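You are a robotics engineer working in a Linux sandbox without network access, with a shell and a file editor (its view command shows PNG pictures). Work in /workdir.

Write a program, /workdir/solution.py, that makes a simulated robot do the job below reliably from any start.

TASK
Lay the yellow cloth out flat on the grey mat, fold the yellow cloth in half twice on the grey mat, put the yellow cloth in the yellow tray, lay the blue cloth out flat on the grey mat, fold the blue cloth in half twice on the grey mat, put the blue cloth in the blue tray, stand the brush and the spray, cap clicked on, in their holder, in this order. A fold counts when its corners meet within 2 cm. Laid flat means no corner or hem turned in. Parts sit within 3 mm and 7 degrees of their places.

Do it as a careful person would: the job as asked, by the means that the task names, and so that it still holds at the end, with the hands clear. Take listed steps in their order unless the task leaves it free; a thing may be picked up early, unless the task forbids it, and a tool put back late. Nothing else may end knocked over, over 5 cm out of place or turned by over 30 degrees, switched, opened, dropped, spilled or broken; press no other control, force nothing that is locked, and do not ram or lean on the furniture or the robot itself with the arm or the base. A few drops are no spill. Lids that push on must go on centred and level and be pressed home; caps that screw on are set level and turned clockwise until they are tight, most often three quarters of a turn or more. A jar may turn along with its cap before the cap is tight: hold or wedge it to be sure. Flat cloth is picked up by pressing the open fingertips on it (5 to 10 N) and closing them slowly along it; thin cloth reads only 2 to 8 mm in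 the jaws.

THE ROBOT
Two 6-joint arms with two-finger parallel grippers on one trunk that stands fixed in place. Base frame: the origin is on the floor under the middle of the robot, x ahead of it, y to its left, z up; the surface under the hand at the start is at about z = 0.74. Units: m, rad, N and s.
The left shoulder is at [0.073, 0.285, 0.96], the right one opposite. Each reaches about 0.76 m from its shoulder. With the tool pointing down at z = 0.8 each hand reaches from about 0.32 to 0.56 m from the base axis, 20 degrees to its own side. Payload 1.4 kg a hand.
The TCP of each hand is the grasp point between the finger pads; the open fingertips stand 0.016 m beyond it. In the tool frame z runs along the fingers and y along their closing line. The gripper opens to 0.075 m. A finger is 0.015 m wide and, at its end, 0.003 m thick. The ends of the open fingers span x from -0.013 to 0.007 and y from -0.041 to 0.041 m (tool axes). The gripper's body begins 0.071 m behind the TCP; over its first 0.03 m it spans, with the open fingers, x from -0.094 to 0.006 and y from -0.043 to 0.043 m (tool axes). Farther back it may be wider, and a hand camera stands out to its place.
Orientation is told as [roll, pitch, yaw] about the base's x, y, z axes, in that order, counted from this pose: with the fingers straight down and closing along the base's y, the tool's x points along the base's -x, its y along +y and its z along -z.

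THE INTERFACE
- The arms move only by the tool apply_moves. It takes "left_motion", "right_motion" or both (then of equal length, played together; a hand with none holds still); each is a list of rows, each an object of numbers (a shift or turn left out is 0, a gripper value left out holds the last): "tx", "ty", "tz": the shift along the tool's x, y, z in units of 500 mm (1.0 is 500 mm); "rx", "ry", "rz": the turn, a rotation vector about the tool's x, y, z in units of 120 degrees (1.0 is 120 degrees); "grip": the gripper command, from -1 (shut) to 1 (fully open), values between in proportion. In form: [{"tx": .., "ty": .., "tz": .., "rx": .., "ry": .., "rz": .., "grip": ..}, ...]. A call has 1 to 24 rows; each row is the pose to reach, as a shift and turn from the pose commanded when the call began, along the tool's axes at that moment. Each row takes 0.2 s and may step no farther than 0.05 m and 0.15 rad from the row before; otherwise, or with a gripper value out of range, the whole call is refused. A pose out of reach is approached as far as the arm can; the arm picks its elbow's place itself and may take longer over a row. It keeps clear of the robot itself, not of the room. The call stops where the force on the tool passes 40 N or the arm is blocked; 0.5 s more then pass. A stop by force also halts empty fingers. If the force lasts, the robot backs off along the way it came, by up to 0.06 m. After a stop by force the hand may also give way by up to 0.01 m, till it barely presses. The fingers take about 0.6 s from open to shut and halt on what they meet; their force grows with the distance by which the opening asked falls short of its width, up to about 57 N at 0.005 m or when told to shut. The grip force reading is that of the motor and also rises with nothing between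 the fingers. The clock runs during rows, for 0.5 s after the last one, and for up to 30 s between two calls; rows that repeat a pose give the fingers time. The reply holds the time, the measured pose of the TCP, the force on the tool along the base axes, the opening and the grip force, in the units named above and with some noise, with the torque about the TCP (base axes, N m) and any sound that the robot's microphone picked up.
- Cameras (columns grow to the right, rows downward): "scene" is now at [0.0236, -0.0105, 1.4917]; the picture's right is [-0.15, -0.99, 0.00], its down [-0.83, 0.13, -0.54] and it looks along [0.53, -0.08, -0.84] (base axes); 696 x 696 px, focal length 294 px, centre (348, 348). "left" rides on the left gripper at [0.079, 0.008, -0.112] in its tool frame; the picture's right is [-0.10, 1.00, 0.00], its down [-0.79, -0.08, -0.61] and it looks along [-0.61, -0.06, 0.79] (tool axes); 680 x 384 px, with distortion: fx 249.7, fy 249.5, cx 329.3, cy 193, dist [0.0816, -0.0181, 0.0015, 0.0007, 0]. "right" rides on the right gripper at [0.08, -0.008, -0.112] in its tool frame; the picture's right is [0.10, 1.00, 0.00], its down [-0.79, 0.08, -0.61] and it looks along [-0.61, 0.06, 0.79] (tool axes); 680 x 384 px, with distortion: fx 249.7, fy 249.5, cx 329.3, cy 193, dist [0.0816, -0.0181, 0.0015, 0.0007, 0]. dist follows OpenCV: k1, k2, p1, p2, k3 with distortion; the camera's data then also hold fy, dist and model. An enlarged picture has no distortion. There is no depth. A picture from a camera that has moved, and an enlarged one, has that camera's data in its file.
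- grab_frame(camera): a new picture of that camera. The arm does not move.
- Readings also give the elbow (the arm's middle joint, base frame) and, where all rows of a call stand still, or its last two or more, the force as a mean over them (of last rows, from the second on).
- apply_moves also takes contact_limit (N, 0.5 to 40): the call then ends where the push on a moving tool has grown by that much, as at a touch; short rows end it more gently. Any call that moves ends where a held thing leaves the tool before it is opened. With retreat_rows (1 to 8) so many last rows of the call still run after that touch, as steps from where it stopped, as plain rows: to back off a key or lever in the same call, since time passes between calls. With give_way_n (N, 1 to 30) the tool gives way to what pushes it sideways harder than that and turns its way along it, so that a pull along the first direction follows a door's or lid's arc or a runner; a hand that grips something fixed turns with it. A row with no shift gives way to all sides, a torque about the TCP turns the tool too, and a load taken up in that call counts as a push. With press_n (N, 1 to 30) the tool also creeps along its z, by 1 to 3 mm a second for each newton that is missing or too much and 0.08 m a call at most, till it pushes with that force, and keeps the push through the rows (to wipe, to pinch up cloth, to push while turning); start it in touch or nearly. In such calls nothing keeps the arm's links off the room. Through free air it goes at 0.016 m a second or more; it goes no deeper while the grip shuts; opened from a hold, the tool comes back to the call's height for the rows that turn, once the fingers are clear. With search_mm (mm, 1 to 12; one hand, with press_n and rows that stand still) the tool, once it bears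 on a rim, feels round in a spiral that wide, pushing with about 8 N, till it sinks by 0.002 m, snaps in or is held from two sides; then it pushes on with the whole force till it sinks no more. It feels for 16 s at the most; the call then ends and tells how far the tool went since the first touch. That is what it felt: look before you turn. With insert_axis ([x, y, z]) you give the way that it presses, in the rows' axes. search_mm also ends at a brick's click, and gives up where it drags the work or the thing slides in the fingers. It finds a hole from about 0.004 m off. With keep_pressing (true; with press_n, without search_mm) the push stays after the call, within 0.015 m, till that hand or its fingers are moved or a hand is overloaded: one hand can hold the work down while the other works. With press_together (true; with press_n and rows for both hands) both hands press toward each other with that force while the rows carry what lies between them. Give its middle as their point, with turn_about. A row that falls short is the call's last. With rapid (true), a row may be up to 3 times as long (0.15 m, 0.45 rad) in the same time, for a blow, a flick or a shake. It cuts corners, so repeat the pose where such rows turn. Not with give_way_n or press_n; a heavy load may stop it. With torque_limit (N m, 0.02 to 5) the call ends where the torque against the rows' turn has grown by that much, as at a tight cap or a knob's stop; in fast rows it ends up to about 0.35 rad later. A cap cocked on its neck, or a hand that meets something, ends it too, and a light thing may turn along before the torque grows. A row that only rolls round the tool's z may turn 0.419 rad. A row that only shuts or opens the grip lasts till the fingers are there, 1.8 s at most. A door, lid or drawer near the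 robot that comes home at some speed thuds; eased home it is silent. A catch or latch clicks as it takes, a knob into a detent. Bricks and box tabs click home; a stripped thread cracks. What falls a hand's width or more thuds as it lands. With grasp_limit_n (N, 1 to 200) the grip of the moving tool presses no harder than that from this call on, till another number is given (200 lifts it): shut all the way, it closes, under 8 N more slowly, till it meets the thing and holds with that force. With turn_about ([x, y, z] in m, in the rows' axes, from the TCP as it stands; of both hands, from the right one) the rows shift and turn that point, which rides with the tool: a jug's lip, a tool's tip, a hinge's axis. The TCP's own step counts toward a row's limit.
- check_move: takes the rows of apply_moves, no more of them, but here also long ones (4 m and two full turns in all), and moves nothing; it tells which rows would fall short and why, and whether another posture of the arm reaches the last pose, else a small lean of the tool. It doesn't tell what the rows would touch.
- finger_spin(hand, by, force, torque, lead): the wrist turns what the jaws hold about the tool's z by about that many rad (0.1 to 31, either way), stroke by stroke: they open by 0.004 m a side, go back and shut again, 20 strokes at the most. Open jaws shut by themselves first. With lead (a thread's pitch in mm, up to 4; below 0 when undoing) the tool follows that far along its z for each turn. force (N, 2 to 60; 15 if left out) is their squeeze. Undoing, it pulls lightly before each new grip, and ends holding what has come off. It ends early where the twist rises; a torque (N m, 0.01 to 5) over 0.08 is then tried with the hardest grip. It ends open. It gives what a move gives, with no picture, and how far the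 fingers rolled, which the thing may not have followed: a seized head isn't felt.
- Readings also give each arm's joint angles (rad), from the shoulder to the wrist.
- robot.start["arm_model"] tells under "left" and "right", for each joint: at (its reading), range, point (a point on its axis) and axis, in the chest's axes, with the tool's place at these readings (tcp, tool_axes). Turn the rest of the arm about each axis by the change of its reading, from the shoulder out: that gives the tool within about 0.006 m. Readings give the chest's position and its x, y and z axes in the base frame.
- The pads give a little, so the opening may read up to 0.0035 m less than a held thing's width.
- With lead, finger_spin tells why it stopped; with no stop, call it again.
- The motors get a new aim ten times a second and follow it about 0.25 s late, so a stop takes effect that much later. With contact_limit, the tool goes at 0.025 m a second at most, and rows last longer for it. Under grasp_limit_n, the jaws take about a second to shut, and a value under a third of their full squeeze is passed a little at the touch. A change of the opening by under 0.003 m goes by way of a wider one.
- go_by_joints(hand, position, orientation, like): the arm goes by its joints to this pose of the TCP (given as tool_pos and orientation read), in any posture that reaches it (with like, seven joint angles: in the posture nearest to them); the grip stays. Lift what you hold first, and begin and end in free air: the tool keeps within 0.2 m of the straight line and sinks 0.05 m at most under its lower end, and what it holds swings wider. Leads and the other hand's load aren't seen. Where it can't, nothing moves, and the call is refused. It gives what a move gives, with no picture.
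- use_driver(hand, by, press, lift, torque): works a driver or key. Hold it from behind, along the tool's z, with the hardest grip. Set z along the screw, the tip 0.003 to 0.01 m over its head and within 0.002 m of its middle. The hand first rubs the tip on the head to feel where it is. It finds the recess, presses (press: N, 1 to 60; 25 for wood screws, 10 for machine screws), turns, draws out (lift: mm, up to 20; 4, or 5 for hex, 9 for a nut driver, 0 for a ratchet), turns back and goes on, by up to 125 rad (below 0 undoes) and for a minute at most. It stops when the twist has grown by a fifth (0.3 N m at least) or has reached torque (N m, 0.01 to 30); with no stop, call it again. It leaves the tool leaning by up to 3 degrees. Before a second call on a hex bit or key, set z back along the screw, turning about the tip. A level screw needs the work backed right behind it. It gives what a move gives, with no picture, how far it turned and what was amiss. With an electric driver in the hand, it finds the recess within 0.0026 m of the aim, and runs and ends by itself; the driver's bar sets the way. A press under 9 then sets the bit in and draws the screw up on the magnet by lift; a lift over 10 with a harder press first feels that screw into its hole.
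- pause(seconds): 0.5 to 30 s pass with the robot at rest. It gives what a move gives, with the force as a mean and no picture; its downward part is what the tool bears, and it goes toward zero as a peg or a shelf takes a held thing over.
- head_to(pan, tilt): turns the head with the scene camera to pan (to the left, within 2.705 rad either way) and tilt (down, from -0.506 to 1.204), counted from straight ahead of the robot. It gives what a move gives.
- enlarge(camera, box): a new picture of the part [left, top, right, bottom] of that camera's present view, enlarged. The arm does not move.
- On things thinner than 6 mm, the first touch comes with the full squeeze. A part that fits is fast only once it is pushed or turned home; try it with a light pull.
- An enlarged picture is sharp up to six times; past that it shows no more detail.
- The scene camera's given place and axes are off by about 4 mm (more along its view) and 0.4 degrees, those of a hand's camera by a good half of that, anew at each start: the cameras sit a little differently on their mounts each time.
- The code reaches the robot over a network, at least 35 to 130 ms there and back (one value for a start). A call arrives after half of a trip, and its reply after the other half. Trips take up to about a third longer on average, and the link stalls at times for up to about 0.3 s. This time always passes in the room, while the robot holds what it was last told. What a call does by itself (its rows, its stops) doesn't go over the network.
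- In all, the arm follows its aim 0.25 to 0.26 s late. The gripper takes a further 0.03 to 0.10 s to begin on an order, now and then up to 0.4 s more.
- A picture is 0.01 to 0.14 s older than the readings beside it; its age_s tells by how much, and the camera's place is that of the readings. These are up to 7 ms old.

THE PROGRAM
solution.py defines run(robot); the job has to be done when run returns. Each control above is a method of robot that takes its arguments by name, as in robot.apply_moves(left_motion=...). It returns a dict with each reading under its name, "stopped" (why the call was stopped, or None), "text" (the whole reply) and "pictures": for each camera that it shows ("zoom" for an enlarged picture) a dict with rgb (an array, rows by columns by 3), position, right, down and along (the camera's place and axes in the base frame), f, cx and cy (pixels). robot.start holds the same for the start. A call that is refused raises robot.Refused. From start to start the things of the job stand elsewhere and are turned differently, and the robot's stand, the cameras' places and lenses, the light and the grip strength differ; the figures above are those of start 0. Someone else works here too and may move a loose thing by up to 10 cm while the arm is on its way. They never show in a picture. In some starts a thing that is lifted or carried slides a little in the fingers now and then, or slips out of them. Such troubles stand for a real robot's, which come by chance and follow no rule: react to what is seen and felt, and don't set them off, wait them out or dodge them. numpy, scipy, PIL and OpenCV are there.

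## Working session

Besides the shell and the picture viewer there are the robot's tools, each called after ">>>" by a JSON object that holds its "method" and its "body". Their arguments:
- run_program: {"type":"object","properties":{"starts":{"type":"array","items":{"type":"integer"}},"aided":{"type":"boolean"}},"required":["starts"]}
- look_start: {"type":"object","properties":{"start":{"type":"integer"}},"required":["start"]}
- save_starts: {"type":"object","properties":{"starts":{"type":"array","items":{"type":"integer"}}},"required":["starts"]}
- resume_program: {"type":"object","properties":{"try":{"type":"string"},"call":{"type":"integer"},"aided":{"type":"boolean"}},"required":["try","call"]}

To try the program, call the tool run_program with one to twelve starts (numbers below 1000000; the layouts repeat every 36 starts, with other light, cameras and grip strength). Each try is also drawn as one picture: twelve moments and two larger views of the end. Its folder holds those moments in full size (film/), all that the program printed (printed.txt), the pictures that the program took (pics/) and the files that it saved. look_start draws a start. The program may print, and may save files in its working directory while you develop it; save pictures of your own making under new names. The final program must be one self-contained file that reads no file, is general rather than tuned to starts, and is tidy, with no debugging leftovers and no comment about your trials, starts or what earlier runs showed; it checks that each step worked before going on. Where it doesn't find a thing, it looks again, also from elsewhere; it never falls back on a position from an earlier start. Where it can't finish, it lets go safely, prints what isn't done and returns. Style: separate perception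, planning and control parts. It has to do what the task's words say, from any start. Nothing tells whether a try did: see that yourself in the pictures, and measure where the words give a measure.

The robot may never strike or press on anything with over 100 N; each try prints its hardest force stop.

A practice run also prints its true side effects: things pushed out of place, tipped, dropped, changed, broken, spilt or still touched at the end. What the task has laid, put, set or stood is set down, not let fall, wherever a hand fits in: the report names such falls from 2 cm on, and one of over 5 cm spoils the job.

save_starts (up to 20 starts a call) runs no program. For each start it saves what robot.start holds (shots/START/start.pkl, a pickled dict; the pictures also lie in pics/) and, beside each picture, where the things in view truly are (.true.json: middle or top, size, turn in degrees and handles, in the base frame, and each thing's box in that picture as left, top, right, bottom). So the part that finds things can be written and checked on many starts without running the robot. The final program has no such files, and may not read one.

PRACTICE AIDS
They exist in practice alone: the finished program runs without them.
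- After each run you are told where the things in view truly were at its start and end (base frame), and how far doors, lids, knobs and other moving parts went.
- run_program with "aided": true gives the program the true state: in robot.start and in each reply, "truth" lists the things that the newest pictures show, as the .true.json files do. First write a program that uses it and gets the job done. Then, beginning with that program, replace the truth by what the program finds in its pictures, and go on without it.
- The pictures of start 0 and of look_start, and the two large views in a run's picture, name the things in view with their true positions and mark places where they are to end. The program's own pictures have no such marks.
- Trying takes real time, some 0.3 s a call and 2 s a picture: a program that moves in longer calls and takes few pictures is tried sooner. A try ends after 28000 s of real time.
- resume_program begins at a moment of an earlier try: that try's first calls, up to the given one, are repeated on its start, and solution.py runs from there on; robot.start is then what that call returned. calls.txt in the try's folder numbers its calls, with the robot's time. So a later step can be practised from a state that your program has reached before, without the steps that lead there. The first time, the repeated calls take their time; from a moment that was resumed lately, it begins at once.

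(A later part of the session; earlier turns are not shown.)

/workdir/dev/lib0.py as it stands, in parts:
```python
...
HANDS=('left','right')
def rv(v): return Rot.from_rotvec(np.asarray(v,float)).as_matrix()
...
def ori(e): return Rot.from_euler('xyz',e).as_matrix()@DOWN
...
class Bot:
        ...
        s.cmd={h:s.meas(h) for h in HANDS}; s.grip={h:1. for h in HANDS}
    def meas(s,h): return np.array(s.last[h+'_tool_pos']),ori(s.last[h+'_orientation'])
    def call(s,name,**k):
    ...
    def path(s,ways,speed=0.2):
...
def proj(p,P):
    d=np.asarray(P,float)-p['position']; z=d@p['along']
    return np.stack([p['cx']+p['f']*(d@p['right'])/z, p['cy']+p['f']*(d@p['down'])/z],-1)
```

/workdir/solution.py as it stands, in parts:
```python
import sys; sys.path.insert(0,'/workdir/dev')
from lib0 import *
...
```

>>> {"method": "run_program", "body": {"starts": [0,1,2], "aided": true}}

```text
start 0: the program ran to its end; ended at 84 s after 85 calls; force stops 0; side effects: none; picture: runs/005_start0/film.png
truly, at the start (base frame, m): yellow cloth middle [0.34, 0.263, 0.753]; grey mat top [0.433, 0.01, 0.74], turned -90.0 degrees; yellow tray top [0.573, 0.282, 0.744], turned -90.0 degrees; blue cloth middle [0.4, -0.291, 0.752]; blue tray top [0.573, -0.262, 0.744], turned -90.0 degrees; screen spray middle [0.371, -0.538, 0.786], turned -27.0 degrees; dust brush middle [0.495, -0.501, 0.787], turned 123.0 degrees; spray cap middle [0.325, -0.314, 0.754], turned 64.0 degrees; parcel box right front ear middle [0.297, -0.701, 0.741], turned to -0.0 degrees (shut 90.0, open 0.0); parcel box inner wall middle [0.418, -0.648, 0.741], turned to -0.0 degrees (shut 90.0, open 0.0); mended phone middle [0.468, -0.565, 0.748], turned -174.0 degrees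; parcel box wall top middle [0.418, -0.675, 0.741], turned to -0.0 degrees (shut 90.0, open 0.0); parcel box front wall middle [0.418, -0.703, 0.741], turned to -0.0 degrees (shut 90.0, open 0.0); parcel box right side middle [0.297, -0.793, 0.741], turned to 0.0 degrees (shut 90.0, open 0.0); parcel box middle [0.418, -0.793, 0.741], turned -180.0 degrees
truly, at the end (base frame, m): yellow cloth middle [0.34, 0.263, 0.753]; grey mat top [0.433, 0.01, 0.74], turned -90.0 degrees; yellow tray top [0.573, 0.282, 0.744], turned -90.0 degrees; blue cloth middle [0.4, -0.291, 0.752]; blue tray top [0.573, -0.262, 0.744], turned -90.0 degrees; screen spray middle [0.371, -0.538, 0.786], turned -27.0 degrees; dust brush middle [0.495, -0.501, 0.787], turned 123.0 degrees; spray cap middle [0.325, -0.314, 0.754], turned 64.0 degrees; blue tray middle [0.573, -0.262, 0.75], turned -90.0 degrees; yellow tray middle [0.573, 0.282, 0.75], turned -90.0 degrees; mended phone middle [0.468, -0.565, 0.748], turned -174.0 degrees
truly, parts that move: parcel box right front ear turns from 90 (shut) to 0 (open) degrees: -0 at the start, -0 to -0 on the way, -0 at the end; parcel box inner wall turns from 90 (shut) to 0 (open) degrees: -0 at the start, -0 to -0 on the way, -0 at the end; parcel box wall top turns from 90 (shut) to 0 (open) degrees: -0 at the start, -0 to -0 on the way, -0 at the end; parcel box front wall turns from 90 (shut) to 0 (open) degrees: -0 at the start, -0 to -0 on the way, -0 at the end; parcel box right side turns from 90 (shut) to 0 (open) degrees: 0 at the start, 0 to 0 on the way, 0 at the end
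  0.3]
step [0, 0, 0.002] [-0.7  0.7  0.1] [-2.2 -0.2 -6.   0.6  0.7  0.2]
step [0.002, 0, 0] [2.6 0.3 2. ] [-1.6  0.1 -4.   0.4  0.4  0.3]
step [0, 0.002, 0] [1.2 1.2 0. ] [-0.4 -0.7 -4.   0.5  0.4  0.3]
step [0, 0, 0.002] [-1.4  0.8 -0.1] [-1.8  0.1 -6.1  0.8  0.6  0.3]
step [0.002, 0, 0] [-1.3 -0.3  1. ] [-1.1 -0.2 -5.1  0.8  0.7  0. ]
step [0, 0.002, 0] [ 0.  -0.3  0.3] [-1.1  1.5 -4.8  0.7  0.5  0. ]
step [0, 0, 0.002] [0.2 0.2 0. ] [-0.9  1.7 -2.8  0.7  0.5  0.1]
right [0.2403 0.032  0.9687] [-1.8 -1.9  0.7 -0.3  0.5 -0.3] [-3.4, -5.3, -2.5] 46.1
right [ 0.4311 -0.0963  0.9476] [-1.6  1.1  1.7  0.4 -0.3  0.4] [-3.8, -3.0, -0.5] 48.4
right [0.2518 0.0776 0.863 ] [ 0.7 -1.8  2.1  0.4 -0.5  0.1] [-4.7, -9.6, -0.2] 50.5
right [ 0.4404 -0.1164  0.8955] [-0.8  0.7  2.6  0.1 -0.7 -0.1] [-6.9, -1.7, -2.0] 52.6
right [ 0.3594 -0.1382  0.9286] [ 1.6 -0.3 -1.4 -0.3  0.3 -0.7] [2.0, 0.9, 0.0] 54.3
right [ 0.4292 -0.0406  0.9614] [-1.  -2.   1.1  0.2 -0.1 -0.6] [-7.5, -6.7, -2.9] 55.8
right [ 0.3355 -0.0069  0.8675] [ 2.4  1.6  4.9  0.9 -0.8 -0.6] [-1.1, -0.8, 0.8] 57.7
right [ 0.3101 -0.148   0.8761] [-0.2  1.4  0.6 -0.2  0.1 -0. ] [3.5, 3.9, 0.6] 59.2
right [ 0.2716 -0.0571  0.8989] [-1.   0.2  1.2  0.3 -0.3  0.1] [-3.7, -4.4, -2.0] 60.5
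right [ 0.3433 -0.1371  0.8685] [-2.5  0.9  0.3  0.3 -0.   0.4] [-3.5, -2.0, 0.9] 62.2
right [0.3269 0.003  0.976 ] [ 1.3 -0.1  1.8  0.6 -0.2 -0.5] [-2.5, -2.7, -2.8] 64.1
right [ 0.2561 -0.0235  0.8698] [ 2.5  3.2  4.   0.8 -0.4  0.3] [-0.4, 1.4, 0.9] 66.4
right [ 0.4531 -0.1137  0.8949] [-3.  -1.8  2.2  0.1  0.2 -0.4] [-5.4, -2.7, -0.4] 68.3
right [0.35   0.1224 0.9275] [ 2.1 -2.3  5.3  0.1 -0.6 -0.6] [-6.6, -9.8, -3.0] 70.5
step [0.002, 0, 0] [ 1.5  0.5 -0.4] [ 1.6 -1.8  4.9  0.1 -0.4 -0.6]
step [0, 0.002, 0] [-0.9  0.4 -0.1] [ 0.7 -3.4  4.8 -0.2 -0.3 -0.4]
step [0, 0, 0.002] [-0.4  0.   0.4] [ 0.3 -3.4  3.2 -0.3 -0.2 -0.4]
step [0.002, 0, 0] [ 0.3 -0.7  0.4] [-1.4 -4.1  3.6 -0.6 -0.1 -0.4]
step [0, 0.002, 0] [-0.5  0.3  0.4] [-1.9 -5.8  4.  -0.8  0.1 -0.3]
step [0, 0, 0.002] [ 0.1 -0.3  0.5] [-1.8 -6.1  2.5 -1.1  0.2 -0.3]
step [0.002, 0, 0] [ 1.1 -0.2  0. ] [-2.7 -6.3  2.5 -1.2  0.4 -0.2]
step [0, 0.002, 0] [-0.5  0.8  0.3] [-3.2 -7.5  2.8 -1.4  0.4 -0.2]
step [0, 0, 0.002] [-0.3 -0.4  0.5] [-3.5 -7.9  1.3 -1.6  0.6 -0.1]
step [0.002, 0, 0] [-0.9  0.3  0.2] [-2.4 -7.6  1.5 -1.7  0.7 -0.1]
step [0, 0.002, 0] [ 3.2  3.6 -8.7] [ 0.8 -2.  -7.2 -0.9  0.2 -0.1]
step [0, 0, 0.002] [-0.3  0.7 -1.2] [ 0.5 -1.3 -6.4 -0.9  0.2 -0. ]

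start 1: the program ran to its end; ended at 81 s after 85 calls; force stops 0; side effects: none; picture: runs/005_start1/film.png
truly, at the start (base frame, m): yellow cloth middle [0.356, 0.372, 0.754]; grey mat top [0.433, 0.11, 0.74], turned -90.0 degrees; yellow tray top [0.573, 0.382, 0.744], turned -90.0 degrees; blue cloth middle [0.362, -0.206, 0.753]; blue tray top [0.573, -0.162, 0.744], turned -90.0 degrees; screen spray middle [0.288, -0.233, 0.786], turned -154.0 degrees; dust brush middle [0.314, -0.306, 0.787], turned 88.0 degrees; spray cap middle [0.364, -0.388, 0.754], turned 134.0 degrees; blue tray middle [0.573, -0.162, 0.75], turned -90.0 degrees; yellow tray middle [0.573, 0.382, 0.75], turned -90.0 degrees
truly, at the end (base frame, m): yellow cloth middle [0.356, 0.372, 0.754]; grey mat top [0.433, 0.11, 0.74], turned -90.0 degrees; yellow tray top [0.573, 0.382, 0.744], turned -90.0 degrees; blue cloth middle [0.362, -0.206, 0.753]; blue tray top [0.573, -0.162, 0.744], turned -90.0 degrees; screen spray middle [0.288, -0.233, 0.786], turned -154.0 degrees; dust brush middle [0.314, -0.306, 0.787], turned 88.0 degrees; spray cap middle [0.364, -0.388, 0.754], turned 134.0 degrees; mended phone middle [0.468, -0.465, 0.748], turned -174.0 degrees; parcel box inner wall middle [0.418, -0.548, 0.741], turned to -0.0 degrees (shut 90.0, open 0.0); blue tray middle [0.573, -0.162, 0.75], turned -90.0 degrees; yellow tray middle [0.573, 0.382, 0.75], turned -90.0 degrees; parcel box right front ear middle [0.297, -0.601, 0.741], turned to -0.0 degrees (shut 90.0, open 0.0); parcel box wall top middle [0.418, -0.575, 0.741], turned to -0.0 degrees (shut 90.0, open 0.0); parcel box front wall middle [0.418, -0.603, 0.741], turned to -0.0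 degrees (shut 90.0, open 0.0)
truly, parts that move: parcel box inner wall turns from 90 (shut) to 0 (open) degrees: -0 at the start, -0 to -0 on the way, -0 at the end; parcel box right front ear turns from 90 (shut) to 0 (open) degrees: -0 at the start, -0 to -0 on the way, -0 at the end; parcel box wall top turns from 90 (shut) to 0 (open) degrees: -0 at the start, -0 to -0 on the way, -0 at the end; parcel box front wall turns from 90 (shut) to 0 (open) degrees: -0 at the start, -0 to -0 on the way, -0 at the end; parcel box right side turns from 90 (shut) to 0 (open) degrees: 0 at the start, 0 to 0 on the way, 0 at the end; parcel box left front ear turns from 90 (shut) to 0 (open) degrees: -0 at the start, -0 to -0 on the way, -0 at the end
  1.3 -0.2] [-1.1 -0.4 -3.1  0.1  0.5  0.2]
step [0, 0, 0.002] [-0.2  0.9  1.2] [-1.3  0.5 -3.9  0.2  0.6  0.2]
step [0.002, 0, 0] [1.4 0.1 1.1] [-1.9  0.6 -2.8  0.2  0.4  0.1]
step [0, 0.002, 0] [ 0.7  1.4 -0.1] [-1.2  0.  -2.9  0.3  0.4  0.3]
step [0, 0, 0.002] [0.1 0.  1.8] [-1.1  0.  -3.1  0.3  0.4  0.3]
step [0.002, 0, 0] [-1.   0.1  0. ] [-0.1  0.1 -3.1  0.3  0.5  0.2]
step [0, 0.002, 0] [-0.2 -1.   0.1] [-0.3  1.1 -3.   0.3  0.5  0.1]
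step [0, 0, 0.002] [0. 0. 0.] [-0.3  1.1 -1.   0.3  0.5  0.1]
right [0.2403 0.132  0.9687] [-0.2 -2.2 -1.   0.1  0.2 -0.4] [-2.2, -10.7, -4.2] 45.0
right [0.4311 0.0037 0.9476] [-0.7  2.4  1.5  0.5 -0.1  0.7] [0.3, 0.7, 0.8] 47.3
right [ 0.4404 -0.0164  0.8955] [-0.5  0.9  2.7 -0.  -0.5  0.5] [4.7, 3.9, 1.2] 48.9
right [ 0.3594 -0.0382  0.9286] [ 1.8  0.9 -1.2 -0.   0.4 -0.4] [4.9, 4.7, 1.5] 50.5
right [0.4292 0.0594 0.9614] [ 3.1 -2.3  4.   0.3 -0.5 -0.7] [0.4, 0.3, 0.7] 52.0
right [0.3355 0.0931 0.8675] [ 0.9 -0.9  3.   0.1 -0.4 -0.6] [-4.9, -8.7, -1.3] 53.7
right [ 0.3101 -0.048   0.8761] [ 1.7  0.5 -2.  -0.7  0.1  0.7] [4.4, 3.7, 0.9] 55.2
right [0.2716 0.0429 0.8989] [-0.1 -0.3  0.6  0.1  0.3  0.6] [-3.6, -7.5, -3.0] 56.5
right [ 0.3433 -0.0371  0.8685] [ 1.6  3.2  4.   0.7 -0.4  0.5] [-0.1, 0.3, 1.6] 58.2
right [0.3269 0.103  0.976 ] [ 1.2 -2.3  3.9  0.4 -0.4 -0.4] [0.8, -1.6, -0.8] 60.0
right [0.2561 0.0765 0.8698] [ 2.1  1.7  5.4  1.1 -0.1  0.3] [-0.2, -0.9, 1.3] 62.3
right [ 0.4531 -0.0137  0.8949] [-2.  -0.5  1.   0.  -0.  -0.1] [-3.8, -2.1, -0.3] 64.2
right [0.3257 0.0487 0.9717] [-1.9 -0.5 -9.9 -1.1  1.1  0.5] [-0.2, -2.3, -3.0] 65.8
right [ 0.3841 -0.065   0.9091] [-1.   0.5  1.4 -0.  -0.5  0.1] [-1.0, 1.2, 0.1] 68.5
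step [0.002, 0, 0] [1.8 0.2 0.6] [-1.2  0.7  2.  -0.  -0.5 -0.1]
step [0, 0.002, 0] [ 0.3  0.3 -0.1] [-0.9 -1.   1.9 -0.  -0.5 -0.1]
step [0, 0, 0.002] [-0.1  0.2  1.3] [-1.  -0.8  1.2 -0.  -0.5 -0.1]
step [0.002, 0, 0] [1.6 0.6 0.7] [-1.4 -0.2  1.9 -0.  -0.5 -0.1]
step [0, 0.002, 0] [ 1.1  1.5 -1. ] [-0.3 -0.7  0.9 -0.  -0.4 -0. ]
step [0, 0, 0.002] [-0.3 -0.3  1.6] [-0.6 -1.   0.5 -0.1 -0.3 -0. ]
step [0.002, 0, 0] [1.5 0.5 1. ] [-1.1 -0.5  1.5 -0.  -0.4 -0. ]
step [0, 0.002, 0] [0.9 1.2 1.2] [-0.2 -1.3  2.7  0.1 -0.4 -0. ]
step [0, 0, 0.002] [-0.1  0.3  1.7] [-0.3 -1.   2.4  0.1 -0.4 -0. ]
step [0.002, 0, 0] [-0.8  0.7 -0.1] [ 0.9 -0.3  2.3  0.  -0.4  0.1]
step [0, 0.002, 0] [ 0.4 -1.4 -0.7] [ 1.3  0.3  1.6 -0.  -0.4 -0. ]
step [0, 0, 0.002] [-0.3  0.  -0.6] [ 1.   0.3  3.  -0.1 -0.3 -0. ]

start 2: the program ran to its end; ended at 80 s after 85 calls; force stops 0; side effects: none; picture: runs/005_start2/film.png
truly, at the start (base frame, m): yellow cloth middle [0.459, 0.367, 0.754]; grey mat top [0.533, 0.11, 0.74], turned -90.0 degrees; yellow tray top [0.673, 0.382, 0.744], turned -90.0 degrees; blue cloth middle [0.456, -0.201, 0.755]; blue tray top [0.673, -0.162, 0.744], turned -90.0 degrees; screen spray middle [0.468, -0.334, 0.786], turned -16.0 degrees; dust brush middle [0.409, -0.401, 0.787], turned -177.0 degrees; spray cap middle [0.392, -0.275, 0.754], turned 106.0 degrees; blue tray middle [0.673, -0.162, 0.75], turned -90.0 degrees
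truly, at the end (base frame, m): yellow cloth middle [0.459, 0.367, 0.754]; grey mat top [0.533, 0.11, 0.74], turned -90.0 degrees; yellow tray top [0.673, 0.382, 0.744], turned -90.0 degrees; blue cloth middle [0.456, -0.201, 0.755]; blue tray top [0.673, -0.162, 0.744], turned -90.0 degrees; screen spray middle [0.468, -0.334, 0.786], turned -16.0 degrees; dust brush middle [0.409, -0.401, 0.787], turned -177.0 degrees; spray cap middle [0.392, -0.275, 0.754], turned 106.0 degrees; mended phone middle [0.568, -0.465, 0.748], turned -174.0 degrees; parcel box right front ear middle [0.397, -0.601, 0.741], turned to -0.0 degrees (shut 90.0, open 0.0); parcel box inner wall middle [0.518, -0.548, 0.741], turned to -0.0 degrees (shut 90.0, open 0.0); parcel box wall top middle [0.518, -0.575, 0.741], turned to -0.0 degrees (shut 90.0, open 0.0)
truly, parts that move: parcel box right front ear turns from 90 (shut) to 0 (open) degrees: -0 at the start, -0 to -0 on the way, -0 at the end; parcel box inner wall turns from 90 (shut) to 0 (open) degrees: -0 at the start, -0 to -0 on the way, -0 at the end; parcel box wall top turns from 90 (shut) to 0 (open) degrees: -0 at the start, -0 to -0 on the way, -0 at the end; parcel box front wall turns from 90 (shut) to 0 (open) degrees: -0 at the start, -0 to -0 on the way, -0 at the end; parcel box right side turns from 90 (shut) to 0 (open) degrees: 0 at the start, 0 to 0 on the way, 0 at the end
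3 1.2] [-1.6 -0.2 -1.4  0.3  0.   0.2]
step [0, 0, 0.002] [-0.1  0.3  0.8] [-1.7  0.1 -2.6  0.3  0.   0.2]
step [0.002, 0, 0] [1.9 0.3 2.3] [-1.8  0.4 -0.3  0.2 -0.3  0.2]
step [0, 0.002, 0] [ 0.7  1.7 -0.3] [-1.1  0.1 -0.6  0.1 -0.2  0.1]
step [0, 0, 0.002] [-0.2  0.3  1.4] [-1.3  0.4 -1.2  0.2 -0.1  0.1]
step [0.002, 0, 0] [0.  0.  0.1] [ 0.7  0.4 -1.1  0.2 -0.1  0.1]
step [0, 0.002, 0] [-0.5 -0.9  0.1] [ 0.2  1.5 -1.   0.2 -0.1  0. ]
step [0, 0, 0.002] [0.1 0.1 0. ] [ 0.3  1.6  1.   0.2 -0.1  0.1]
right [ 0.4594 -0.0382  0.9286] [-2.  -3.4  2.1  0.2  0.  -0.1] [-2.5, -1.3, 2.1] 45.0
right [ 0.4101 -0.048   0.8761] [ 0.4 -2.6 -5.8 -0.6  0.6 -0.6] [5.6, 3.1, -0.3] 46.6
right [0.3716 0.0429 0.8989] [-0.9  0.7  2.1  0.7 -0.1  0.3] [1.7, -0.7, 1.1] 47.9
right [ 0.4433 -0.0371  0.8685] [-0.6  0.8  2.6  0.4 -0.3  0.4] [-3.6, -2.8, -0.7] 49.6
right [0.3561 0.0765 0.8698] [ 0.4  1.9  5.   0.6 -0.2  0.4] [-5.6, -9.5, -1.3] 51.1
right [ 0.5531 -0.0137  0.8949] [ 0.8  1.9  5.6  0.2 -0.6 -0.4] [-11.5, -7.9, -1.5] 53.2
right [0.4257 0.0487 0.9717] [ 1.7  1.7 -5.2  0.1  0.7  0.2] [5.4, 7.7, 1.7] 54.8
right [ 0.4841 -0.065   0.9091] [-0.9  1.7  4.3  0.1 -0.9  0.1] [-11.7, -4.9, -3.0] 57.5
right [ 0.5165 -0.0598  0.8662] [-1.2  1.7 -5.  -0.1  0.8  0.6] [9.7, 5.3, 0.9] 59.0
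right [0.3905 0.0911 0.9031] [ 0.5 -1.7 -6.5 -0.8  0.7 -0.6] [5.9, 6.6, 0.2] 61.0
right [0.3684 0.0381 0.8531] [-1.7  2.4  2.4  0.5 -0.   0.6] [-5.9, -7.0, -0.7] 62.9
right [0.4123 0.0165 0.8537] [-0.7  0.8 -3.8 -0.7  0.4 -0.4] [6.8, 7.5, 0.4] 64.2
right [ 0.4487 -0.064   0.8515] [-1.4  2.4  2.6  0.5 -0.3  0.7] [-6.3, -4.1, -1.1] 66.3
right [ 0.3516 -0.0421  0.9748] [ 1.8 -1.5 -5.1 -0.4  0.2 -0.5] [4.3, 2.9, 0.9] 68.3
step [0.002, 0, 0] [ 0.2 -0.1  0.3] [ 0.  -1.6 -4.8 -0.4  0.2 -0.5]
step [0, 0.002, 0] [1.4 2.1 3.4] [ 1.4 -1.5 -1.4 -0.  -0.2 -0.5]
step [0, 0, 0.002] [-0.2 -0.6  0.8] [ 1.2 -2.1 -2.6 -0.1 -0.1 -0.5]
step [0.002, 0, 0] [1.  0.6 3.6] [ 0.2 -1.5  1.   0.1 -0.4 -0.4]
step [0, 0.002, 0] [0.1 0.5 0.4] [ 0.3 -3.   1.4  0.2 -0.5 -0.4]
step [0, 0, 0.002] [0.6 0.6 1.8] [ 0.9 -2.4  1.2  0.2 -0.5 -0.4]
step [0.002, 0, 0] [0.7 0.3 0.8] [-0.4 -2.1  2.   0.3 -0.6 -0.3]
step [0, 0.002, 0] [ 1.1  1.8 -0.1] [ 0.7 -2.3  1.9  0.3 -0.6 -0.3]
step [0, 0, 0.002] [0.1 0.  1.9] [ 0.8 -2.3  1.8  0.3 -0.6 -0.3]
step [0.002, 0, 0] [-0.6  0.8  0.5] [ 2.2 -1.5  2.3  0.4 -0.7 -0.3]
step [0, 0.002, 0] [-0.1 -0.8 -0.6] [ 2.1 -0.3  1.7  0.3 -0.6 -0.3]
step [0, 0, 0.002] [-0.6 -0.5 -1.6] [ 1.5 -0.8  2.1  0.  -0.4 -0.3]
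```

```bash
cd /workdir; ls runs/005_start0 | head -50; cat > dev/mont.py <<'E'
import sys,pickle
from PIL import Image
def load(f):
    if f.endswith('.pkl'): return Image.fromarray(pickle.load(open(f,'rb'))['pic']['rgb'])
    return Image.open(f).convert('RGB')
out,cols,w=sys.argv[1],int(sys.argv[2]),int(sys.argv[3]); fs=sys.argv[4:]
ims=[load(f) for f in fs]
ims=[i.resize((w,int(i.size[1]*w/i.size[0])),Image.LANCZOS) for i in ims]
h=max(i.size[1] for i in ims)
W=Image.new('RGB',(cols*w,h*((len(ims)+cols-1)//cols)))
from PIL import ImageDraw
for k,i in enumerate(ims):
    ImageDraw.Draw(i).text((3,3),'/'.join(fs[k].split('/')[-2:])[-34:],fill=(255,0,255))
    W.paste(i,((k%cols)*w,(k//cols)*h))
W.save(out)
E
python3 dev/mont.py pics/a.png 3 520 runs/005_start0/c0[0-5]* runs/005_start0/c1[4-9]*
```

```text
c00_left.pkl
c01_left.pkl
c02_left.pkl
c03_left.pkl
c04_left.pkl
c05_left.pkl
c06_left.pkl
c07_left.pkl
c08_left.pkl
c09_left.pkl
c10_left.pkl
c11_left.pkl
c12_left.pkl
c13_left.pkl
c14_right.pkl
c15_right.pkl
c16_right.pkl
c17_right.pkl
c18_right.pkl
c19_right.pkl
c20_right.pkl
c21_right.pkl
c22_right.pkl
c23_right.pkl
c24_right.pkl
c25_right.pkl
c26_right.pkl
c27_right.pkl
calls.txt
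film
film.png
pics
printed.txt
scene.pkl
solution.py
```

View /workdir/pics/a.png

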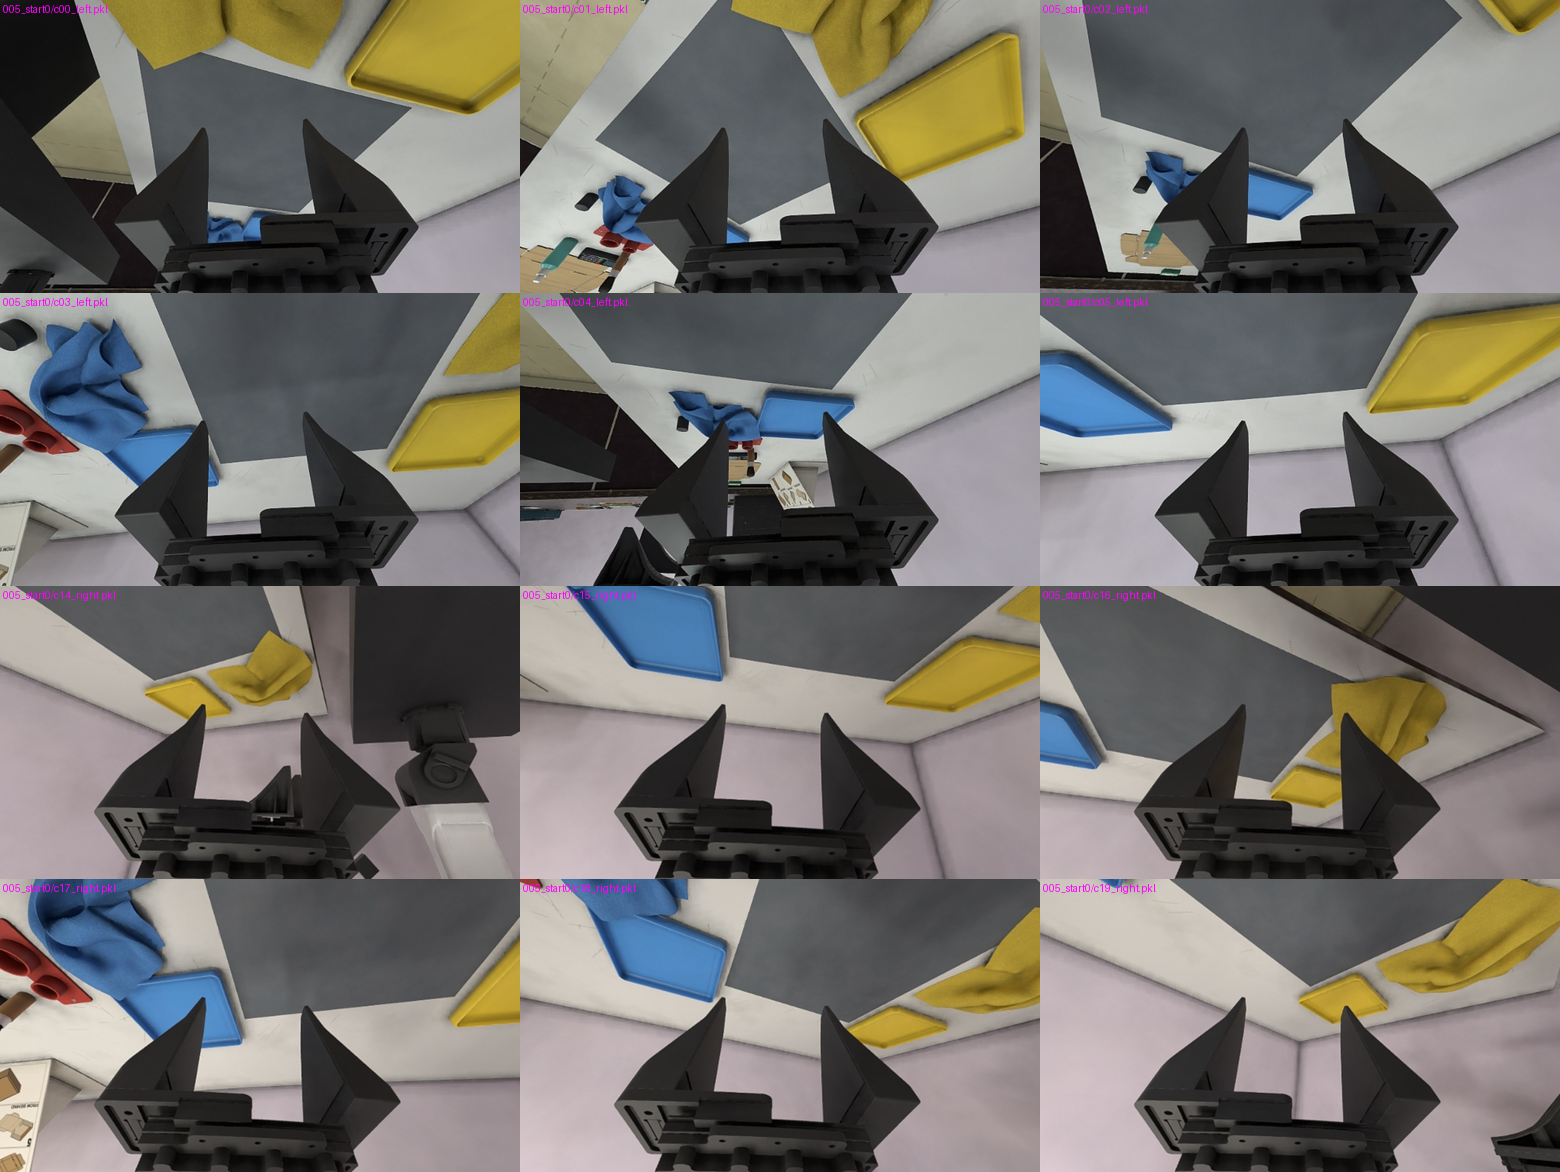

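```bash
cd /workdir; cat > dev/cal0.py <<'E'
import sys,glob,cv2; sys.path.insert(0,'/workdir/dev')
from lib0 import *
from scipy.optimize import least_squares
from scipy.ndimage import map_coordinates
def camR(p): return np.stack([p['right'],p['down'],p['along']],1)
def project(p,R,t,P):
    d=(P-t)@R; x=d[:,:2]/np.maximum(d[:,2:],1e-3)
    if 'dist' in p:
        k1,k2,p1,p2,_=p['dist']; r2=(x**2).sum(1,keepdims=True); xy=x[:,:1]*x[:,1:]
        ok=(r2[:,0]<2.2)&(d[:,2]>0.02)
        x=x*(1+k1*r2+k2*r2*r2)+np.c_[2*p1*xy+p2*(r2+2*x[:,:1]**2),p1*(r2+2*x[:,1:]**2)+2*p2*xy]
    else: ok=d[:,2]>0.02
    return x*[p['f'],p.get('fy',p['f'])]+[p['cx'],p['cy']],ok
def fingermask(h):
    ims=[pickle.load(open(f,'rb'))['pic']['rgb'].astype(float).mean(2) for f in glob.glob(f'runs/005_start*/c*_{h}.pkl')]
    m=(np.percentile(ims,90,axis=0)<105).astype(np.uint8); m[:140]=0
    return cv2.dilate(m,np.ones((13,13)))>0
FM={h:fingermask(h) for h in HANDS}
def edges(mat):
    P=[];T=[];I=[]
    c=np.array([[-1,-1],[1,-1],[1,1],[-1,1]])*0.165
    for i in range(4):
        a,b=c[i],c[(i+1)%4]
        for u in np.linspace(0.02,0.98,60):
            P.append(mat+np.r_[a+(b-a)*u,0]); d=(b-a)/0.33; T.append([d[1],-d[0],0]); I.append(i)
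    return np.array(P),np.array(T),np.array(I)
def match(p,R,t,P,N,rad,fm):
    rgb=p['rgb'].astype(float); g=rgb.mean(2); sat=(rgb.max(2)-rgb.min(2))/(rgb.max(2)+1)
    u,ok=project(p,R,t,P); tg=np.cross(N,[0,0,1])
    d=project(p,R,t,P+tg*0.002)[0]-u; d/=np.linalg.norm(d,axis=1,keepdims=True)+1e-9
    n=np.c_[d[:,1],-d[:,0]]; n*=np.sign(((project(p,R,t,P+N*0.002)[0]-u)*n).sum(1))[:,None]
    s=np.arange(-rad-3,rad+3.1,0.5); X=u[:,None]+s[None,:,None]*n[:,None]
    G=map_coordinates(g,[X[...,1],X[...,0]],order=1,cval=np.nan); S=map_coordinates(np.maximum(sat,fm),[X[...,1],X[...,0]],order=1,cval=1)
    sc=np.nan_to_num((G[:,10:]-G[:,:-10])/(G[:,10:]+G[:,:-10]))*(S[:,10:]<0.25)*(S[:,:-10]<0.3)*(G[:,:-10]>40)
    gr=np.nan_to_num(G[:,6:-4]-G[:,4:-6])*(sc>0.17)
    k=gr.argmax(1); ok&=gr.max(1)>8
    w=np.array([np.clip(gr[i]-gr[i].max()*0.3,0,None)*(abs(np.arange(gr.shape[1])-k[i])<5) for i in range(len(k))])+1e-12
    off=(w*s[5:-5]).sum(1)/w.sum(1)
    return ok,u+off[:,None]*n,n
def fit(p,mat,fm,sp=0.01):
    P,N,I=edges(mat); R0,t0=camR(p),p['position']; x=np.zeros(6)
    for rad in (30,15,6,3):
        ok,U,n=match(p,rv(x[:3])@R0,t0+x[3:],P,N,rad,fm)
        f=lambda x:np.r_[((project(p,rv(x[:3])@R0,t0+x[3:],P[ok])[0]-U[ok])*n[ok]).sum(1),x[:3]/0.06*.5,x[3:]/sp*.5]
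        o=least_squares(f,x,loss='soft_l1' if rad>10 else 'cauchy',f_scale=max(0.5,rad/10)); x=o.x
    cov=np.linalg.inv(o.jac.T@o.jac)*0.3**2
    return x,np.sqrt(np.diag(cov)),np.bincount(I[ok],minlength=4),np.median(abs(o.fun[:-6])),(P[ok],U[ok],n[ok])
if __name__=='__main__':
  for d in sys.argv[1:]:
    D=pickle.load(open(d+'/scene.pkl','rb')); mat=np.array(D['truth']['grey mat']['top'])
    x,sd,c,e,_=fit(D['pic'],mat,0); print('scene',np.degrees(x[:3]).round(2),(x[3:]*1000).round(1),c,e)
    out=[]
    for f in sorted(glob.glob(d+'/c*.pkl')):
        D=pickle.load(open(f,'rb')); h=f.split('_')[-1][:-4]; p=D['pic']
        x,sd,c,e,M=fit(p,mat,FM[h]); tp=np.array(D['last'][h+'_tool_pos']); R=ori(D['last'][h+'_orientation'])
        dt=rv(x[:3])@(tp-p['position'])+p['position']+x[3:]-tp
        q=np.array(D['last'][h+'_joint angles'])[[0,1,3,4,5,6]]
        A=rv([0,0,q[0]*(1 if h=='left' else -1)])
        print(h[0],q.round(2),'rot',np.degrees(A@x[:3]).round(1),'tcp',(A@dt*1000).round(1),'sd',(sd[3:].max()*1000).round(1),c,round(e,2))
        out.append(dict(h=h,q=q,M=M,p={k:v for k,v in p.items() if k!='rgb'},x=x,sd=sd,tp=tp,R=R,F=D['last'][h+'_force']))
    pickle.dump(out,open(d+'/fit.pk','wb'))
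E
python3 dev/cal0.py runs/005_start0 runs/005_start1 runs/005_start2
```

```text
scene [-0.06  0.3  -0.01] [ 10.2  -1.4 -23.4] [60 60 49 58] 0.05702520436595663
l [ 0.39  0.37  1.85  0.8   1.44 -0.81] rot [0.3 1.1 0.2] tcp [ 1.1 -2.7 -7.7] sd 0.6 [36 28 49 43] 0.1
l [ 0.5   0.45  1.6   1.08  1.56 -0.08] rot [0.2 1.  0. ] tcp [ 4.1  0.3 -8. ] sd 0.5 [30 43 41 53] 0.05
l [ 0.56  0.83  1.    1.13  1.51 -0.38] rot [0.4 1.4 0.1] tcp [-0.6  2.2 -8.7] sd 0.4 [49 52  5 29] 0.07
l [0.85 0.94 0.76 1.32 1.68 0.82] rot [ 0.4  1.7 -0. ] tcp [ -0.7  10.  -10.4] sd 0.5 [42 42 44  0] 0.08
l [ 0.63  0.69  1.24  0.74  1.24 -0.56] rot [ 0.6  1.6 -0.1] tcp [ -2.    1.2 -11.4] sd 0.9 [60 28  0 15] 0.06
l [0.64 0.51 1.64 0.51 1.92 0.59] rot [ 0.4  1.7 -0.1] tcp [ 1.   4.7 -9.5] sd 0.6 [27 60 25  0] 0.05
l [ 0.84  0.74  1.01  1.01  1.54 -0.08] rot [1.1 1.5 0.4] tcp [ -2.2   4.7 -12.3] sd 4.1 [60 40  0  4] 0.05
l [0.44 0.23 1.84 0.6  1.72 0.27] rot [ 0.4  1.4 -0.2] tcp [  2.3  -2.3 -10.3] sd 0.9 [34 60 30  0] 0.06
l [0.74 0.33 1.6  0.85 1.91 0.74] rot [ 0.4  1.6 -0.1] tcp [  1.8   6.  -11.3] sd 0.7 [37 60 34  0] 0.06
l [ 0.46  0.66  1.37  1.    1.52 -0.52] rot [ 0.3  1.2 -0.2] tcp [ 0.6 -2.6 -7.5] sd 0.3 [37 47 37 47] 0.07
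l [ 0.65 -0.16  2.03  1.01  1.45 -0.44] rot [0.4 1.1 0. ] tcp [  5.3   2.8 -12.5] sd 0.7 [48 41 49 48] 0.07
l [1.02 0.52 1.38 0.74 1.65 0.15] rot [1.2 1.7 0.3] tcp [ -0.8   7.9 -16.3] sd 4.9 [60 41  0  1] 0.04
l [ 0.92  0.28  1.77  0.52  1.54 -0.05] rot [ 0.6  1.7 -0.2] tcp [ -0.6   7.3 -13.1] sd 2.2 [60 41  0 11] 0.06
l [0.91 0.14 1.74 0.96 1.74 0.5 ] rot [ 0.5  1.5 -0.4] tcp [  2.2   7.4 -12.3] sd 0.5 [55 48 46 34] 0.07
r [1.08 0.09 1.82 0.72 1.6  0.06] rot [-1.9 -1.4  1.3] tcp [10.  -1.8 -6.3] sd 3.3 [ 0 41 49 17] 0.05
r [0.55 0.31 1.61 0.76 1.8  0.45] rot [-1.6 -1.4  1.6] tcp [ 4.9  3.9 -5.2] sd 1.2 [21 60 32  0] 0.06
r [1.08 0.62 1.44 0.93 1.71 0.77] rot [-1.5 -1.2  1.8] tcp [ 6.3 -4.2 -8. ] sd 0.4 [45 32 49 42] 0.05
r [0.43 0.62 1.32 1.07 1.68 0.71] rot [-1.2 -1.6  1.8] tcp [ 3.7  3.  -7.3] sd 0.7 [38 55 20  0] 0.06
r [0.51 0.07 1.98 0.67 1.66 0.19] rot [-1.7 -1.7  1.3] tcp [ 8.6  3.2 -4.7] sd 1.0 [39 47 49  0] 0.06
r [ 0.6   0.4   1.44  0.81  1.52 -0.09] rot [-1.7 -1.8  1.3] tcp [-0.9  0.5 -0.5] sd 5.8 [ 0 57 50  0] 0.05
r [ 0.84  0.58  1.49  0.92  1.51 -0.44] rot [-1.4 -1.8  1.7] tcp [10.4  1.3 -6.7] sd 0.9 [ 0 45 26 32] 0.05
r [ 0.52 -0.03  2.28  0.5   1.41 -0.38] rot [-1.7 -2.2  1.6] tcp [12.2  5.2 -3.6] sd 0.5 [54 43 38 57] 0.06
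r [0.86 0.14 1.98 0.74 1.6  0.09] rot [-1.6 -1.7  1.7] tcp [11.5  0.1 -6.3] sd 0.5 [42 39 45 47] 0.06
r [0.51 0.27 1.95 0.74 1.63 0.35] rot [-1.3 -1.8  2. ] tcp [ 9.   3.4 -6. ] sd 0.5 [54 37 39 29] 0.07
r [ 0.84  0.23  1.61  0.82  1.52 -0.08] rot [-2.1 -1.8  1.2] tcp [ 9.4  2.7 -7.2] sd 2.7 [ 0 46 49 13] 0.05
r [0.97 0.27 1.93 0.77 1.83 1.03] rot [-1.3 -1.2  1.8] tcp [ 7.7 -2.7 -6.3] sd 0.6 [33 44 33 60] 0.05
r [0.48 0.39 1.73 0.56 1.77 0.37] rot [-1.6 -1.4  1.5] tcp [ 5.3  3.6 -3.6] sd 0.9 [24 60 27  0] 0.07
r [0.97 0.94 0.63 1.25 1.63 0.16] rot [-1.1 -1.2  1.9] tcp [-2.   0.2 -0.4] sd 5.9 [ 0 44 50  0] 0.05
scene [-0.05  0.24  0.28] [ 19.5  -2.3 -32.9] [60 60 52 60] 0.11364816561374196
l [ 0.11  0.29  1.95  0.82  1.41 -1.09] rot [ 1.  -1.6  2.8] tcp [-0.5 -4.3 -2.3] sd 0.5 [31 33 51 51] 0.08
l [ 0.24  0.31  1.79  1.02  1.56 -0.34] rot [ 1.  -2.   2.7] tcp [ 2.3 -3.3 -4.7] sd 0.5 [28 46 42 50] 0.05
l [ 0.37  0.62  1.36  1.    1.48 -0.58] rot [ 0.9 -1.6  2.9] tcp [-1.2 -2.3 -3.9] sd 0.4 [49 56  6 26] 0.08
l [0.69 0.59 1.39 1.04 1.66 0.65] rot [ 1.2 -1.7  2.4] tcp [ 1.7  1.3 -6.9] sd 0.5 [41 40 46  0] 0.05
l [ 0.43  0.48  1.55  0.7   1.16 -0.75] rot [ 0.4 -0.5  2.6] tcp [-2.7 -2.5 -3.5] sd 1.5 [60 25  0 11] 0.05
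l [0.42 0.32 1.93 0.36 1.82 0.39] rot [-0.2 -2.3  2.5] tcp [-0.2 -3.7 -0.7] sd 0.6 [26 60 26  0] 0.06
l [ 0.68  0.44  1.5   0.85  1.48 -0.24] rot [-0.5 -1.   2.3] tcp [ 1.8  5.8 -3.7] sd 4.6 [60 40  0  1] 0.06
l [0.15 0.13 1.96 0.56 1.59 0.03] rot [-0.3 -1.9  2.6] tcp [-0.7 -4.7 -1.9] sd 1.1 [31 60 27  0] 0.06
l [0.51 0.1  1.88 0.73 1.83 0.51] rot [ 0.1 -2.5  2.5] tcp [ 2.8 -2.6 -2.9] sd 0.7 [31 60 32  0] 0.06
l [ 0.24  0.53  1.58  0.94  1.49 -0.74] rot [ 1.  -1.8  2.6] tcp [-0.9 -5.  -2.8] sd 0.3 [37 49 34 44] 0.08
l [ 0.24 -0.32  2.15  1.12  1.36 -0.84] rot [ 0.8 -1.6  2.8] tcp [ 4.9 -3.1 -6.2] sd 0.8 [45 40 51 48] 0.08
l [0.88 0.21 1.82 0.62 1.58 0.02] rot [-0.8 -1.   2.1] tcp [-1.7  5.8 -0.2] sd 5.8 [58 42  0  0] 0.05
l [ 0.73  0.02  2.07  0.5   1.43 -0.22] rot [-0.4 -0.9  2.2] tcp [ 1.1  3.4 -2.1] sd 3.7 [60 39  0  6] 0.08
l [ 0.66 -0.14  2.02  0.93  1.66  0.26] rot [ 0.5 -2.   2.4] tcp [ 5.2 -2.1 -5.9] sd 0.5 [60 51 44 26] 0.07
r [1.19 0.44 1.38 0.8  1.66 0.15] rot [-0.1  0.9 -2.3] tcp [ -4.8  -7.2 -11.6] sd 2.0 [ 0 49 52 22] 0.04
r [0.74 0.59 1.21 0.94 1.88 0.63] rot [-0.2  0.  -1.9] tcp [ 1.2  2.7 -8.3] sd 1.1 [24 60 31  0] 0.05
r [0.62 0.89 0.86 1.29 1.7  0.89] rot [-1.1  0.4 -2. ] tcp [ 3.2  3.3 -5.7] sd 0.7 [40 53 17  0] 0.05
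r [0.75 0.3  1.7  0.75 1.75 0.41] rot [-0.2  0.3 -2.3] tcp [ 1.9  1.  -7.4] sd 0.9 [42 45 52  0] 0.04
r [0.77 0.7  0.97 0.98 1.61 0.06] rot [ 0.7  0.7 -2.3] tcp [-2.5 -4.1 -9.6] sd 4.2 [ 2 60 52  0] 0.03
r [ 0.97  0.95  0.86  1.19  1.53 -0.31] rot [-1.   1.1 -2.4] tcp [-3.  -4.5 -5.2] sd 0.7 [ 0 41 31 33] 0.05
r [ 0.78  0.2   2.04  0.49  1.52 -0.14] rot [-0.1  1.  -2. ] tcp [ 0.8 -0.7 -4.8] sd 0.4 [60 40 35 60] 0.05
r [1.02 0.45 1.58 0.84 1.63 0.24] rot [-0.6  0.6 -2.3] tcp [ 0.1 -4.9 -6.2] sd 0.5 [49 38 41 51] 0.04
r [0.73 0.49 1.63 0.85 1.66 0.56] rot [-0.9  0.3 -2.1] tcp [ 3.2  1.  -4.7] sd 0.4 [55 32 47 20] 0.05
r [0.99 0.55 1.15 0.96 1.6  0.05] rot [-0.2  0.9 -2.4] tcp [ -2.   -3.7 -10.6] sd 1.6 [ 0 55 52 18] 0.04
r [1.1  0.58 1.46 0.96 1.84 1.17] rot [-1.3  0.2 -2.2] tcp [ 1.8 -8.7 -6.6] sd 0.5 [31 41 45 60] 0.06
r [0.68 0.61 1.39 0.72 1.85 0.55] rot [-0.2  0.1 -2. ] tcp [ 0.4  3.6 -6.5] sd 0.8 [26 60 26  0] 0.04
r [1.03 0.44 1.38 1.   2.05 0.91] rot [-0.8 -0.2 -1.8] tcp [ 2.  -2.8 -9.6] sd 0.7 [37 60 45  0] 0.05
r [ 0.65  0.52  1.44  1.04  1.48 -0.6 ] rot [-0.9  1.  -2.1] tcp [-0.8  2.3 -4.6] sd 0.6 [60 31 43 44] 0.05
scene [ 0.12  0.21 -0.12] [  9.1   3.2 -19.4] [60 60 54 60] 0.10475885801532088
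l [ 0.09  0.65  1.4   1.    1.4  -1.13] rot [-0.  -0.8  0.1] tcp [-0.9 -5.3 -8.9] sd 0.5 [24 29 53 46] 0.05
l [ 0.19  0.69  1.21  1.22  1.56 -0.39] rot [-0.3 -1.1  0.3] tcp [  0.   -3.5 -10.3] sd 0.5 [31 43 47 53] 0.05
l [0.57 1.02 0.61 1.37 1.65 0.53] rot [ 0.1 -1.   0.1] tcp [ -0.1  -0.4 -10.7] sd 0.4 [54 41 45  0] 0.04
l [ 0.35  0.94  0.75  1.06  1.13 -0.83] rot [ 0.2 -0.6  0.2] tcp [ -3.6  -3.  -10.2] sd 1.2 [60 25  0 13] 0.06
l [0.33 0.65 1.43 0.51 1.77 0.31] rot [-0.1 -0.8 -0.1] tcp [ 0.6 -4.4 -9. ] sd 0.5 [29 60 26  0] 0.04
l [ 0.56  0.82  0.87  1.1   1.44 -0.35] rot [-0.2 -0.6  0.1] tcp [ -1.1   2.1 -10.7] sd 4.4 [60 38  0  3] 0.05
l [ 0.12  0.49  1.49  0.67  1.57 -0.01] rot [-0.1 -1.1  0.1] tcp [-2.3 -6.4 -9.8] sd 0.9 [34 60 29  0] 0.07
l [0.39 0.45 1.45 0.8  1.77 0.4 ] rot [-0.1 -1.  -0.1] tcp [  1.8  -4.  -10.7] sd 0.6 [37 60 34  0] 0.05
l [ 0.19  0.99  0.78  1.28  1.49 -0.79] rot [-0.2 -1.   0.1] tcp [-3.1 -4.9 -9.6] sd 0.4 [37 47 35 46] 0.11
l [ 0.17  0.07  1.82  1.08  1.35 -0.91] rot [-0.  -0.8  0. ] tcp [  3.6  -3.7 -10.4] sd 0.6 [42 43 49 49] 0.05
l [ 0.7   0.48  1.45  0.72  1.49 -0.14] rot [-0.5 -0.4 -0.2] tcp [-4.9  3.4 -5.3] sd 7.5 [60 39  0  0] 0.03
l [ 0.55  0.33  1.71  0.59  1.34 -0.37] rot [-0.  -0.7  0.1] tcp [  1.5   0.7 -10.1] sd 2.6 [60 39  0  9] 0.05
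l [0.48 0.18 1.71 0.92 1.6  0.09] rot [-0.1 -1.1 -0.1] tcp [  3.2  -2.4 -11.1] sd 0.5 [60 50 45 31] 0.07
l [ 0.26 -0.13  2.02  0.84  1.22 -0.68] rot [-0.1 -0.9 -0.1] tcp [  4.2  -2.2 -11.1] sd 0.8 [54 60  4 37] 0.08
r [0.59 0.57 1.3  0.85 1.69 0.26] rot [-1.1  1.2  2.3] tcp [  3.1  -4.4 -11.2] sd 0.4 [42 43 53 19] 0.06
r [ 0.6   0.48  1.68  0.6   1.45 -0.29] rot [-1.   0.8  2.2] tcp [ 6.1 -5.4 -9.2] sd 0.4 [60 38 41 60] 0.06
r [0.83 0.69 1.21 0.97 1.58 0.06] rot [-0.9  1.2  2.4] tcp [  3.3 -10.3 -11. ] sd 0.4 [46 36 49 50] 0.05
r [0.59 0.8  1.12 1.04 1.65 0.42] rot [-0.6  1.1  2.6] tcp [ 3.1 -3.4 -8.6] sd 0.4 [56 36 39 34] 0.05
r [0.92 0.8  1.1  1.06 1.82 0.98] rot [-0.9  2.   2.4] tcp [  0.  -11.  -10.5] sd 0.5 [29 44 37 60] 0.07
r [0.56 1.08 0.54 1.06 1.81 0.44] rot [-1.3  1.6  2.4] tcp [ -0.1  -2.8 -10.9] sd 0.9 [25 60 28  0] 0.06
r [0.84 0.69 0.99 1.04 1.98 0.73] rot [-1.4  2.4  2.4] tcp [  0.8  -7.6 -14.3] sd 0.7 [36 60 48  0] 0.06
r [ 0.53  0.95  0.68  1.37  1.46 -0.72] rot [-0.1  0.6  2.4] tcp [ 5.   0.5 -9.5] sd 0.6 [60 27 47 40] 0.05
r [ 0.48  0.92  0.96  0.95  1.46 -0.29] rot [-0.7  0.7  2.6] tcp [ 3.6  0.1 -9.2] sd 0.3 [46 50 30 50] 0.06
r [ 0.83  0.65  1.34  0.64  1.36 -0.34] rot [-1.6  0.9  2.2] tcp [  3.2  -9.8 -13.4] sd 0.8 [ 0 39 48 34] 0.04
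r [0.83 0.82 1.14 1.01 1.59 0.16] rot [-0.6  1.1  2.6] tcp [ 3.1 -8.9 -9.2] sd 1.1 [58 14 26 58] 0.04
r [ 0.73  0.68  1.44  0.65  1.52 -0.14] rot [-1.1  1.   2.4] tcp [ 4.6 -6.6 -9.6] sd 0.4 [45 36 44 52] 0.06
r [0.55 0.72 1.34 0.86 1.68 0.48] rot [-0.7  1.1  2.6] tcp [ 3.3 -2.1 -7.7] sd 0.4 [56 25 43  7] 0.05
r [ 0.72  0.45  1.3   1.2   1.54 -0.17] rot [-0.6  0.9  2.2] tcp [  6.6  -6.4 -11.7] sd 0.6 [60 32 50 39] 0.05
```

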